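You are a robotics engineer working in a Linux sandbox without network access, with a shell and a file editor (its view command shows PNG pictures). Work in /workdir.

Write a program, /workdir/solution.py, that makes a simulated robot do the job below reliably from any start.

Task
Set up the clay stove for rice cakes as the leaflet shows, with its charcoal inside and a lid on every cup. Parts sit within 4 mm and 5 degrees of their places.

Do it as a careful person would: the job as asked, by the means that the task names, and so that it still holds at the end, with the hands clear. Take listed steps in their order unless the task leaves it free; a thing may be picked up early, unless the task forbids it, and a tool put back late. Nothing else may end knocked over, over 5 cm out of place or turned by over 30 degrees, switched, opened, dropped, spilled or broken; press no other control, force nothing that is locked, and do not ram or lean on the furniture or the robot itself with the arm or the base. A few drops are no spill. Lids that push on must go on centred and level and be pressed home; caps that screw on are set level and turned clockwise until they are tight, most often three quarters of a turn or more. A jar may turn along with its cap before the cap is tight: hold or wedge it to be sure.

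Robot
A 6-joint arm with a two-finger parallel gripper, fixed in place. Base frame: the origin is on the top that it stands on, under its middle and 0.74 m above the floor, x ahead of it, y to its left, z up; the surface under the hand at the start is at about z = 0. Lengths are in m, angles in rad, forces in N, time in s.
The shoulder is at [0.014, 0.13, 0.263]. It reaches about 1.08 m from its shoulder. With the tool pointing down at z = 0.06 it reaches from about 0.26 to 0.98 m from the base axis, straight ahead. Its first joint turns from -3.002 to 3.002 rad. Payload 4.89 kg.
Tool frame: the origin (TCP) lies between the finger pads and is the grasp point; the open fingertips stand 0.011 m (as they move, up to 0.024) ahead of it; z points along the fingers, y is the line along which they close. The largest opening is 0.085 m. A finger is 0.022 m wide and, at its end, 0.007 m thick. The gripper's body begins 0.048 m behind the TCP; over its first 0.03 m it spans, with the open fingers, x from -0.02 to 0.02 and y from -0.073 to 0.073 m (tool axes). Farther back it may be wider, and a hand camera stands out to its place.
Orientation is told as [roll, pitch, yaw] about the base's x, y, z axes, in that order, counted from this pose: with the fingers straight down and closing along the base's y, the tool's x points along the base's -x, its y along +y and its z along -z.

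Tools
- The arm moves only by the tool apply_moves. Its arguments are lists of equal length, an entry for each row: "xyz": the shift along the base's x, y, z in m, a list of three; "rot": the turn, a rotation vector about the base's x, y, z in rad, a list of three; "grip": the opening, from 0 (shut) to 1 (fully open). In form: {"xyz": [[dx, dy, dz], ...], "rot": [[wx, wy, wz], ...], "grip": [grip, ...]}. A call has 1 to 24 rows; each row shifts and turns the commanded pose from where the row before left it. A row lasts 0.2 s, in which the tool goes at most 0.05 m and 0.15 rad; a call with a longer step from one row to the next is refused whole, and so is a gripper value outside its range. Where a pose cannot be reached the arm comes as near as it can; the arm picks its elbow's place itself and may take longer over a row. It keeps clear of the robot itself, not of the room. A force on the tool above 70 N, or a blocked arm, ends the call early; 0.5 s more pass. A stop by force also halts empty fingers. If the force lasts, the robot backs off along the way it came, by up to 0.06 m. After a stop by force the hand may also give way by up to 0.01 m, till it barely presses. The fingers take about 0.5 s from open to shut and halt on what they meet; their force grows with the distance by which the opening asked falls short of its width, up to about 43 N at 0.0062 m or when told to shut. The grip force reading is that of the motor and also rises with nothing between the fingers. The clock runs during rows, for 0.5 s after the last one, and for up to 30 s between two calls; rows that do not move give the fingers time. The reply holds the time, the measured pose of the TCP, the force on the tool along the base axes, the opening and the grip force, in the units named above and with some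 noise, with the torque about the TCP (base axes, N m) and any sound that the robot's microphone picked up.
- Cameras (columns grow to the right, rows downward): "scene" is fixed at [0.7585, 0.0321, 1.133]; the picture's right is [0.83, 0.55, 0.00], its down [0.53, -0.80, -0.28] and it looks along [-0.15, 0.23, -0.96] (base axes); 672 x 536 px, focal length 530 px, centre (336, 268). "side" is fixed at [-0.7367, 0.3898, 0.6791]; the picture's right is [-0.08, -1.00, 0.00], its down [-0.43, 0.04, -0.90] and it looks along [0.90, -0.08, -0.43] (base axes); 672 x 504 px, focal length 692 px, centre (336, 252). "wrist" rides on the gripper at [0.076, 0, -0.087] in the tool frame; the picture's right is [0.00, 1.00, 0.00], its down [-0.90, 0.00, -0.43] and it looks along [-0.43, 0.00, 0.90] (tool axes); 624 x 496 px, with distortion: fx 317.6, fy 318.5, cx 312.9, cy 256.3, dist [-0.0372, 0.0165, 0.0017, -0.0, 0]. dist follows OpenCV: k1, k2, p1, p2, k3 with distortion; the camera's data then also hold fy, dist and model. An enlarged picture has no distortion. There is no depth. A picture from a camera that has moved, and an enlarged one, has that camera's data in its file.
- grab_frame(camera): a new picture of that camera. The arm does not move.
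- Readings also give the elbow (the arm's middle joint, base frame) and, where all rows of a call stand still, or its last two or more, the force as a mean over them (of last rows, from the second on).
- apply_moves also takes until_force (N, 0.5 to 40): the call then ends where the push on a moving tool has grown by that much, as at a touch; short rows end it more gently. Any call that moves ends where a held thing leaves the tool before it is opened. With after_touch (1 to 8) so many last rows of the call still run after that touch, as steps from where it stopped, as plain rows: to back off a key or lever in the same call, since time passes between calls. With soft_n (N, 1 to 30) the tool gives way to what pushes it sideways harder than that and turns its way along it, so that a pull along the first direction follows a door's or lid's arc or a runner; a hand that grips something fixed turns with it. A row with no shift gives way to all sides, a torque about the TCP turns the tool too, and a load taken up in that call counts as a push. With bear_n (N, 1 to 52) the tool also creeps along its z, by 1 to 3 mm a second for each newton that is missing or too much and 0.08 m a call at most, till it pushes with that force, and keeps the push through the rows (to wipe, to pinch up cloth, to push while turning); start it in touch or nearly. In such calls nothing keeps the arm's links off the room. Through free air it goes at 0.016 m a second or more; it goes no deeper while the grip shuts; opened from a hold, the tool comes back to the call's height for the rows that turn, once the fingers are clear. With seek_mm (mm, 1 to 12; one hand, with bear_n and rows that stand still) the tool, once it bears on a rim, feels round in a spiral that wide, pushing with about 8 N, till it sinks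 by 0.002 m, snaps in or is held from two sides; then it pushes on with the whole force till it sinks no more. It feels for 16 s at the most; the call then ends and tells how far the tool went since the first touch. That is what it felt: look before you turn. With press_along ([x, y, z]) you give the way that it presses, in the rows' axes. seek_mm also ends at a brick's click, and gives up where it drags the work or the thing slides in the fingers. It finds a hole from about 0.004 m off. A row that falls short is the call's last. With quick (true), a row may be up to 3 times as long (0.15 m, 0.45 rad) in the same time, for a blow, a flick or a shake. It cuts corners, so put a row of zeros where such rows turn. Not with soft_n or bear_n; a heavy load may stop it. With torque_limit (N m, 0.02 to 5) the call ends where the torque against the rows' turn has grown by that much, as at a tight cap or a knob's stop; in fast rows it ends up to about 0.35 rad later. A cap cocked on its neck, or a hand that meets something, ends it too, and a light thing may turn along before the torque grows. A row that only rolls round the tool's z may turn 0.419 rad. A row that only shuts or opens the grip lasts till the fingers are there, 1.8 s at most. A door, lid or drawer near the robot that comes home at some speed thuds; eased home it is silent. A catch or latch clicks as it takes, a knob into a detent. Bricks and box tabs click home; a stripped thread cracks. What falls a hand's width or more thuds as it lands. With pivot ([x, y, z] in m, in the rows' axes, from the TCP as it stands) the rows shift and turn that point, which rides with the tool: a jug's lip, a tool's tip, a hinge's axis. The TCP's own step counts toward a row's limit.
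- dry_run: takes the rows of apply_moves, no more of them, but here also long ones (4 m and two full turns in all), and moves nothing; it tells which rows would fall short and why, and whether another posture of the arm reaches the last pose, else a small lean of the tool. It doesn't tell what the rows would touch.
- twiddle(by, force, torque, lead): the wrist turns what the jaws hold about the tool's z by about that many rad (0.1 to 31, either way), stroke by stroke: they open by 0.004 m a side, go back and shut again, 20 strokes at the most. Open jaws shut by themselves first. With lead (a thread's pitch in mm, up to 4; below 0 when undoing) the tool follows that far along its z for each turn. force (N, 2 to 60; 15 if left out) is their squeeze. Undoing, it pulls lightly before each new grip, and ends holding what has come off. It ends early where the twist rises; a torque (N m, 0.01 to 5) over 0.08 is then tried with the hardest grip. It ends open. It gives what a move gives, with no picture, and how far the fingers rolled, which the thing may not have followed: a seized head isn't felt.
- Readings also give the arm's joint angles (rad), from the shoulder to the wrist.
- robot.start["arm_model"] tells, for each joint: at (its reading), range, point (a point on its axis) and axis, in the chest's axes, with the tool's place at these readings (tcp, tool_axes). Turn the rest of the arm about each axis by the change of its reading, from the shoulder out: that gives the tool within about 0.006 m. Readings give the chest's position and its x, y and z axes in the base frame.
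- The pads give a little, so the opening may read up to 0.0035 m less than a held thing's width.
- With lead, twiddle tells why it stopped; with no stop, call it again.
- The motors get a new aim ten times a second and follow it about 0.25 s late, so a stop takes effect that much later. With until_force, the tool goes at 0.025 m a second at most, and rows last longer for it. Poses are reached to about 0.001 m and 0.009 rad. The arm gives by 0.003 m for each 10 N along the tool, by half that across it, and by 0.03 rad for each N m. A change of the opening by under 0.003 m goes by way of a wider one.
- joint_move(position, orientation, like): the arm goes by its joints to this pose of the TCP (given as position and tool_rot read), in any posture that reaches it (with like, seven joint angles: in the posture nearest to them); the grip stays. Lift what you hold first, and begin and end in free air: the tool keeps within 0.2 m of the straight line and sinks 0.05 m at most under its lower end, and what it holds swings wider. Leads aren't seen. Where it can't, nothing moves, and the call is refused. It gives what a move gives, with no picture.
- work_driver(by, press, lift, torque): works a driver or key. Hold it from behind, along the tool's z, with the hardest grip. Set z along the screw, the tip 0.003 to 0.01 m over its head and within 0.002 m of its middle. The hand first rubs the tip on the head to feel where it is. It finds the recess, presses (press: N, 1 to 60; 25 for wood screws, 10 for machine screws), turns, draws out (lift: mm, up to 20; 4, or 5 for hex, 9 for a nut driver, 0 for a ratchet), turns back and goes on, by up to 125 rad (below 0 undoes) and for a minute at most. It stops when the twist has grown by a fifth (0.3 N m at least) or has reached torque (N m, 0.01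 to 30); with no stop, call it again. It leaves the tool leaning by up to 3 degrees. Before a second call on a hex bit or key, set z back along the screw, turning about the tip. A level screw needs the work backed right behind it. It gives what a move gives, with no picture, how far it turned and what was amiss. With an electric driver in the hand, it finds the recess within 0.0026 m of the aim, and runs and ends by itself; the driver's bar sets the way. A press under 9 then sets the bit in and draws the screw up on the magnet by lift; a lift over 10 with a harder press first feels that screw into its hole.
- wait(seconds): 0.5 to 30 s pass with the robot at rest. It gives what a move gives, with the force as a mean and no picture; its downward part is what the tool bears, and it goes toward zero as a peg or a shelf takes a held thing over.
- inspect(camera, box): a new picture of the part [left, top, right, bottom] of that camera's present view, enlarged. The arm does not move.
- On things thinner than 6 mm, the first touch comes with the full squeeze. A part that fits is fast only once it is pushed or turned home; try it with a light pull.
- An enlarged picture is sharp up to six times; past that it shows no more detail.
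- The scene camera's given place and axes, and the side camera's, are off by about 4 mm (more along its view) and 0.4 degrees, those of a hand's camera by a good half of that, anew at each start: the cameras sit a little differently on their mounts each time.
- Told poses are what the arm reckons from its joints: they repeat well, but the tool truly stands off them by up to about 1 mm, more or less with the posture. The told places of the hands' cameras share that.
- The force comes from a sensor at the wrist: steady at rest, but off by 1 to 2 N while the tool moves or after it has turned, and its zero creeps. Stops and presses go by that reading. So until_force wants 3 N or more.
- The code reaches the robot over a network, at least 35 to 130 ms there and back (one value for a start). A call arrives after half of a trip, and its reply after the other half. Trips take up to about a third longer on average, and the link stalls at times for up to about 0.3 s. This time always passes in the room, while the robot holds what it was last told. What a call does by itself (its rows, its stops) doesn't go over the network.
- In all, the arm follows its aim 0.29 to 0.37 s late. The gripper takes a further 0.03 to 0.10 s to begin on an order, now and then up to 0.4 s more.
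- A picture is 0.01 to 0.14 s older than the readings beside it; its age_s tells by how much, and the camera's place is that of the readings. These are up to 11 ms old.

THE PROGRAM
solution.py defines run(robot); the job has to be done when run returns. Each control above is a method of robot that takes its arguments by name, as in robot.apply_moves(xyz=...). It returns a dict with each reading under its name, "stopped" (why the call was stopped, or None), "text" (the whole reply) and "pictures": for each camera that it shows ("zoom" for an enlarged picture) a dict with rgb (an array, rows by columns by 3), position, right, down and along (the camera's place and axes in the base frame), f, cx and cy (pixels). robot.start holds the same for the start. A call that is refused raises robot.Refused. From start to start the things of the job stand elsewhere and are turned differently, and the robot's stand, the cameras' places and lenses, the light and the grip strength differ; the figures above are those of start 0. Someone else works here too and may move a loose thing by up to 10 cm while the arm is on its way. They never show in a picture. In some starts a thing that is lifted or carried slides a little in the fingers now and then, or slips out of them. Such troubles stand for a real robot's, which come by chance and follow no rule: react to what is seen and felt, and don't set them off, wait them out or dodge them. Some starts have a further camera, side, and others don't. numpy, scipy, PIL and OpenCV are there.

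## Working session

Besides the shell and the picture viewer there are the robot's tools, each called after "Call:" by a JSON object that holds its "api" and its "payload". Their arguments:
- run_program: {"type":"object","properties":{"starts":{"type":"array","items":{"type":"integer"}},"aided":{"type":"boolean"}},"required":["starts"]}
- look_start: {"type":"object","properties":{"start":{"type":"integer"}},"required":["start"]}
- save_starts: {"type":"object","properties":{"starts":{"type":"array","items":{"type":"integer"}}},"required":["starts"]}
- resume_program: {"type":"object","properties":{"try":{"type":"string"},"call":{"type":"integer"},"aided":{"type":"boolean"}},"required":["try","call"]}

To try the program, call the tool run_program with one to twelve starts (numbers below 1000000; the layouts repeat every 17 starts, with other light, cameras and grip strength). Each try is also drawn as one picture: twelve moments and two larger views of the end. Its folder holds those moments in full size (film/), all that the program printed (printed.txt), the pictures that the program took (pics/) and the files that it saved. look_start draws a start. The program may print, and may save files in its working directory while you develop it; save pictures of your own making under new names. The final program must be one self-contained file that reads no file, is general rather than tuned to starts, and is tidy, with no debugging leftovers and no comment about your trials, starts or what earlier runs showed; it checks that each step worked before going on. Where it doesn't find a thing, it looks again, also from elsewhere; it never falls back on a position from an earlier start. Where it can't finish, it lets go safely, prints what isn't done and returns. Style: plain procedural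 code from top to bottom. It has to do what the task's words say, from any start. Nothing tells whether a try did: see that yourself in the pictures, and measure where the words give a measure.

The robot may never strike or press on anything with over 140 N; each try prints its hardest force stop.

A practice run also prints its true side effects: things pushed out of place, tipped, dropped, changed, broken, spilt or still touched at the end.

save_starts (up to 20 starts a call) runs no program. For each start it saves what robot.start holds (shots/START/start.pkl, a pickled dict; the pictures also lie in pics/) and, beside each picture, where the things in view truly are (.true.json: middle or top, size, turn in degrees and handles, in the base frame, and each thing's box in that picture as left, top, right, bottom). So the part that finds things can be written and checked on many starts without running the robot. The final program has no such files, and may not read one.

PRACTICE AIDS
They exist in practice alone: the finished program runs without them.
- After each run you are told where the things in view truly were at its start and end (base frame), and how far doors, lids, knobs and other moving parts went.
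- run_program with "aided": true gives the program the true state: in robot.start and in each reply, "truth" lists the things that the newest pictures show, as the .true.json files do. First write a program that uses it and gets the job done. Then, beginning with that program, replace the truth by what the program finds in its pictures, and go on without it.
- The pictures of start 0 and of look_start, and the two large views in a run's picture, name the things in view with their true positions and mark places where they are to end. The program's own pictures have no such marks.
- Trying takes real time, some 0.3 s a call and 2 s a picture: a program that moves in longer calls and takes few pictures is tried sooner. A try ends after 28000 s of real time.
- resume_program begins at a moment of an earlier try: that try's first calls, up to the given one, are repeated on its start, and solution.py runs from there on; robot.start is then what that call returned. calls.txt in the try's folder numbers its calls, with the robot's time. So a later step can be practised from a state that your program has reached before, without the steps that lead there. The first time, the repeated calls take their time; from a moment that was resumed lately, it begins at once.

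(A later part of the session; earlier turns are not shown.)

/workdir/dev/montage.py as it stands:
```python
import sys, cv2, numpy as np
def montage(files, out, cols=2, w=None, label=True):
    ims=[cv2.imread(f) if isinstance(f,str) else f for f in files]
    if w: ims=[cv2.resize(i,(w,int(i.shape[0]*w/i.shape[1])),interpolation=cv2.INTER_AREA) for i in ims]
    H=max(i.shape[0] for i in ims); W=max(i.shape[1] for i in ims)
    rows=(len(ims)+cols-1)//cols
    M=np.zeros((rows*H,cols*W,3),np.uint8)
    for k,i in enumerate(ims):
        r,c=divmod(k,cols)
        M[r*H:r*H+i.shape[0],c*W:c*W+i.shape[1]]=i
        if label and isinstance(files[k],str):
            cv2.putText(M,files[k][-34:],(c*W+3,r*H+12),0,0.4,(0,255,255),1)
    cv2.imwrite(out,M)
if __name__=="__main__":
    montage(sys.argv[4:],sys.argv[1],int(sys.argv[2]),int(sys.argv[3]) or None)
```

View /tmp/inside22.png

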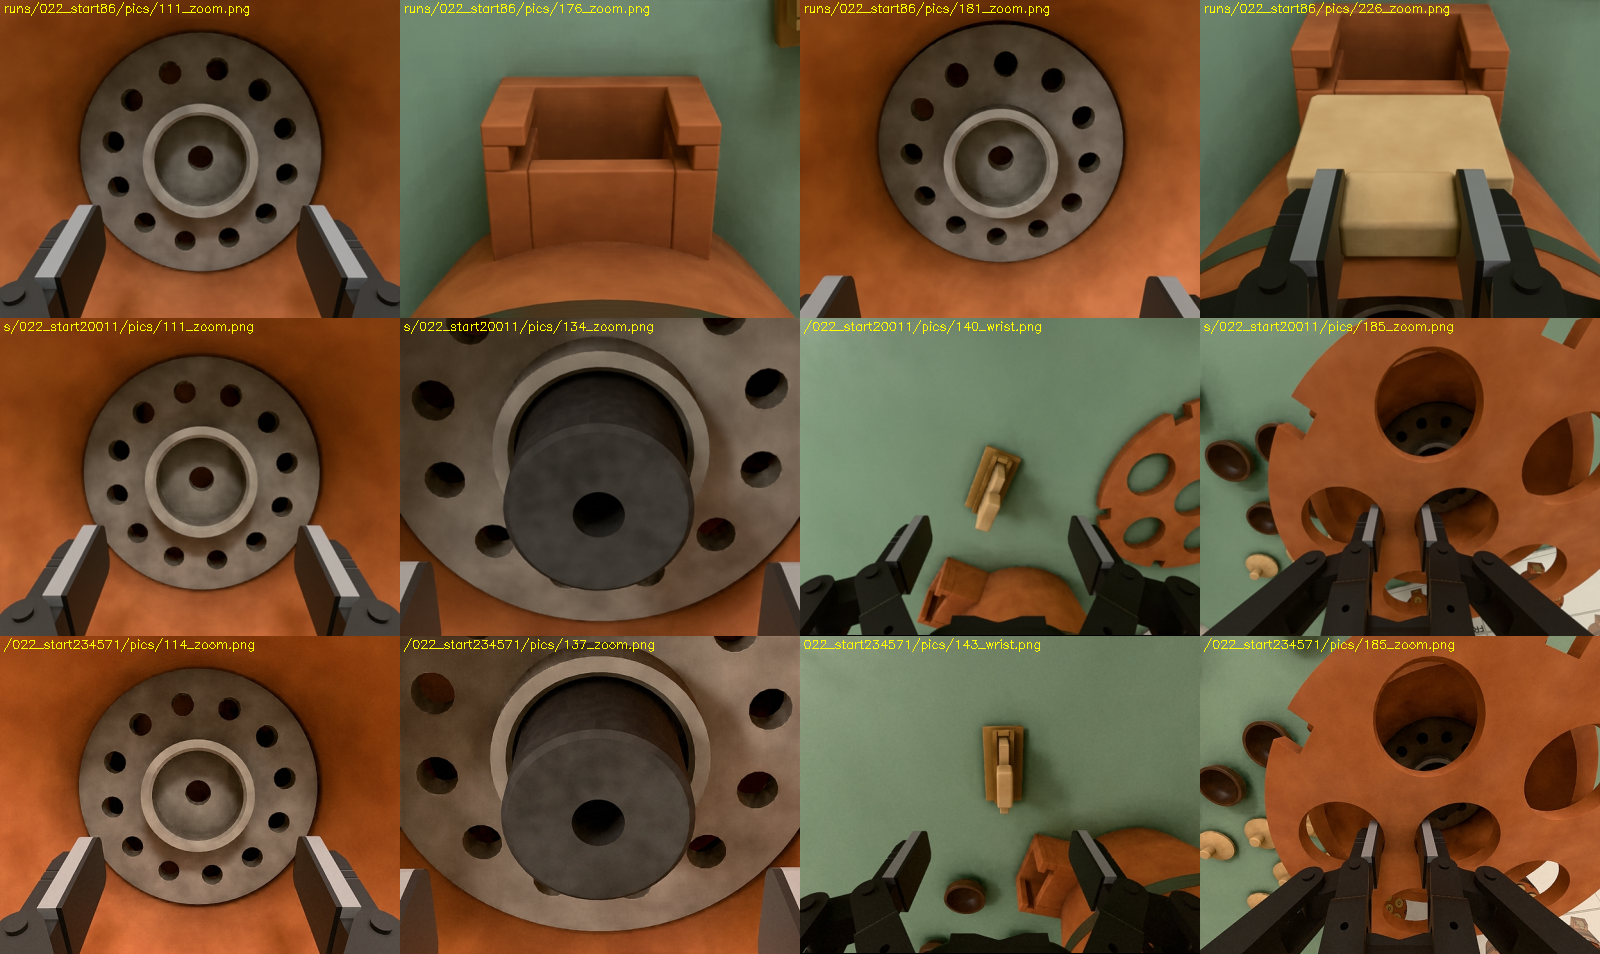

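```bash
cd /workdir && a=runs/022_start86/pics; python3 dev/montage.py /tmp/inside86.png 3 520 $a/134_wrist.png $a/140_zoom.png $a/187_zoom.png $a/197_zoom.png $a/203_zoom.png runs/022_start86/film/11_679s.png; grep -n "open(\|imwrite\|\.save\|truth\|pickle" solution.py; python3 -m py_compile solution.py && echo compiles; for d in runs/021_* runs/022_*; do echo "$d: $(tr '\n' '|' < $d/printed.txt)"; done
```

```text
compiles
runs/021_start70: The stove is set up.|
runs/021_start71: The stove is set up.|
runs/021_start72: The stove is set up.|
runs/021_start73: Trouble with cup 3: the cup has been moved.|The stove is set up.|
runs/021_start74: The stove is set up.|
runs/021_start75: The stove is set up.|
runs/021_start76: Trouble with cup 3: stopped in row 7: the held thing left the tool; the commanded pose is now the measured one.|The stove is set up.|
runs/021_start77: The stove is set up.|
runs/021_start78: The stove is set up.|
runs/021_start79: The stove is set up.|
runs/021_start80: The stove is set up.|
runs/021_start81: The stove is set up.|
runs/022_start10007: The stove is set up.|
runs/022_start123457: Trouble with cup 4: the cup has been moved.|The stove is set up.|
runs/022_start20011: The stove is set up.|
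runs/022_start234571: The stove is set up.|
runs/022_start345679: The stove is set up.|
runs/022_start456791: The stove is set up.|
runs/022_start567899: The stove is set up.|
runs/022_start82: The stove is set up.|
runs/022_start84: The stove is set up.|
runs/022_start85: The stove is set up.|
runs/022_start86: Trouble with the charcoal: stopped in row 14: the held thing left the tool; the commanded pose is now the measured one.|The stove is set up.|
runs/022_start987659: The stove is set up.|
```

View /tmp/inside86.png

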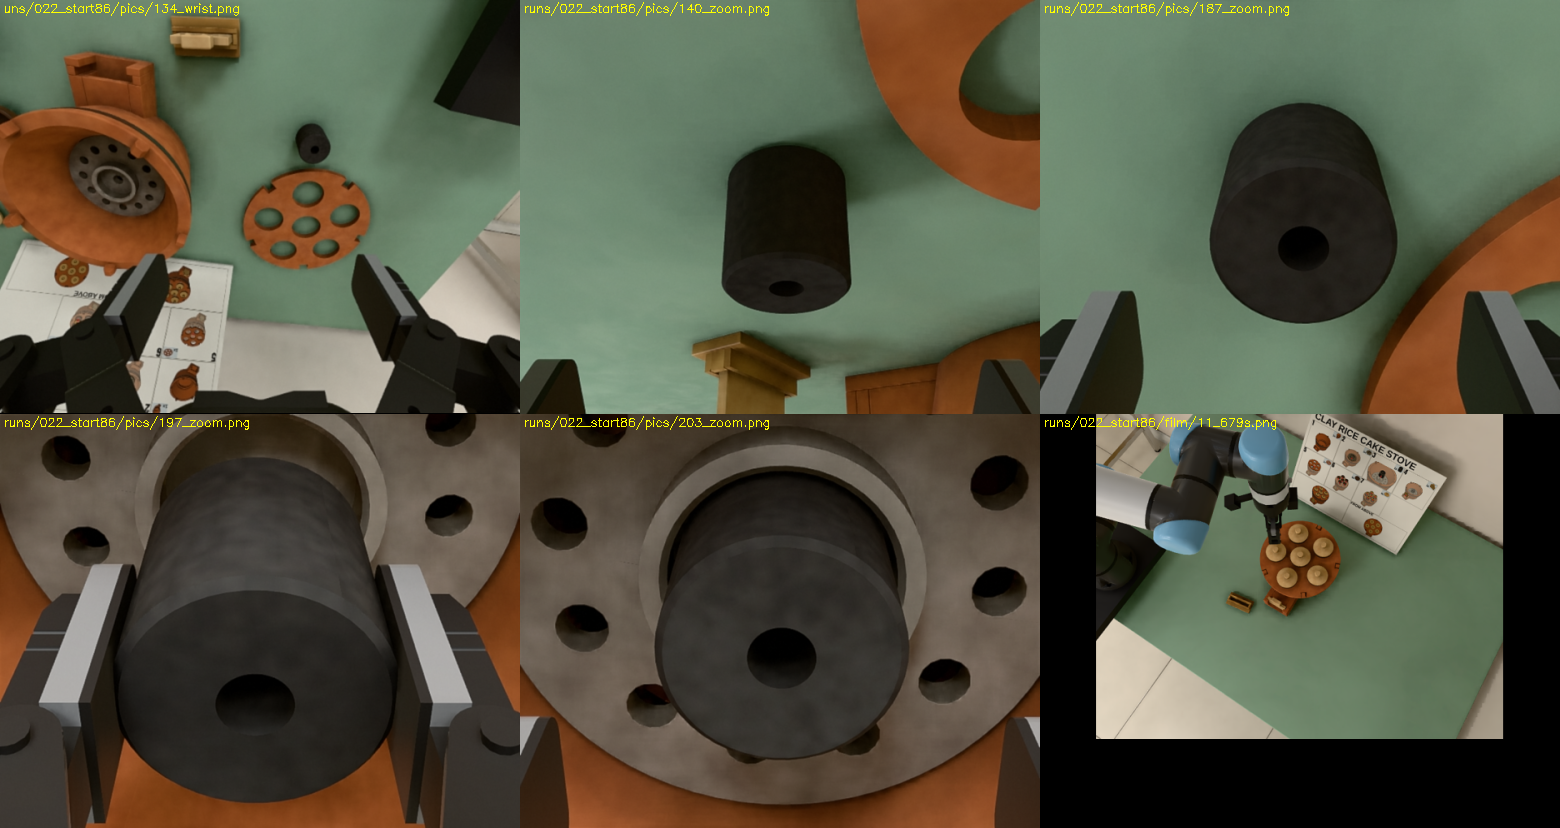

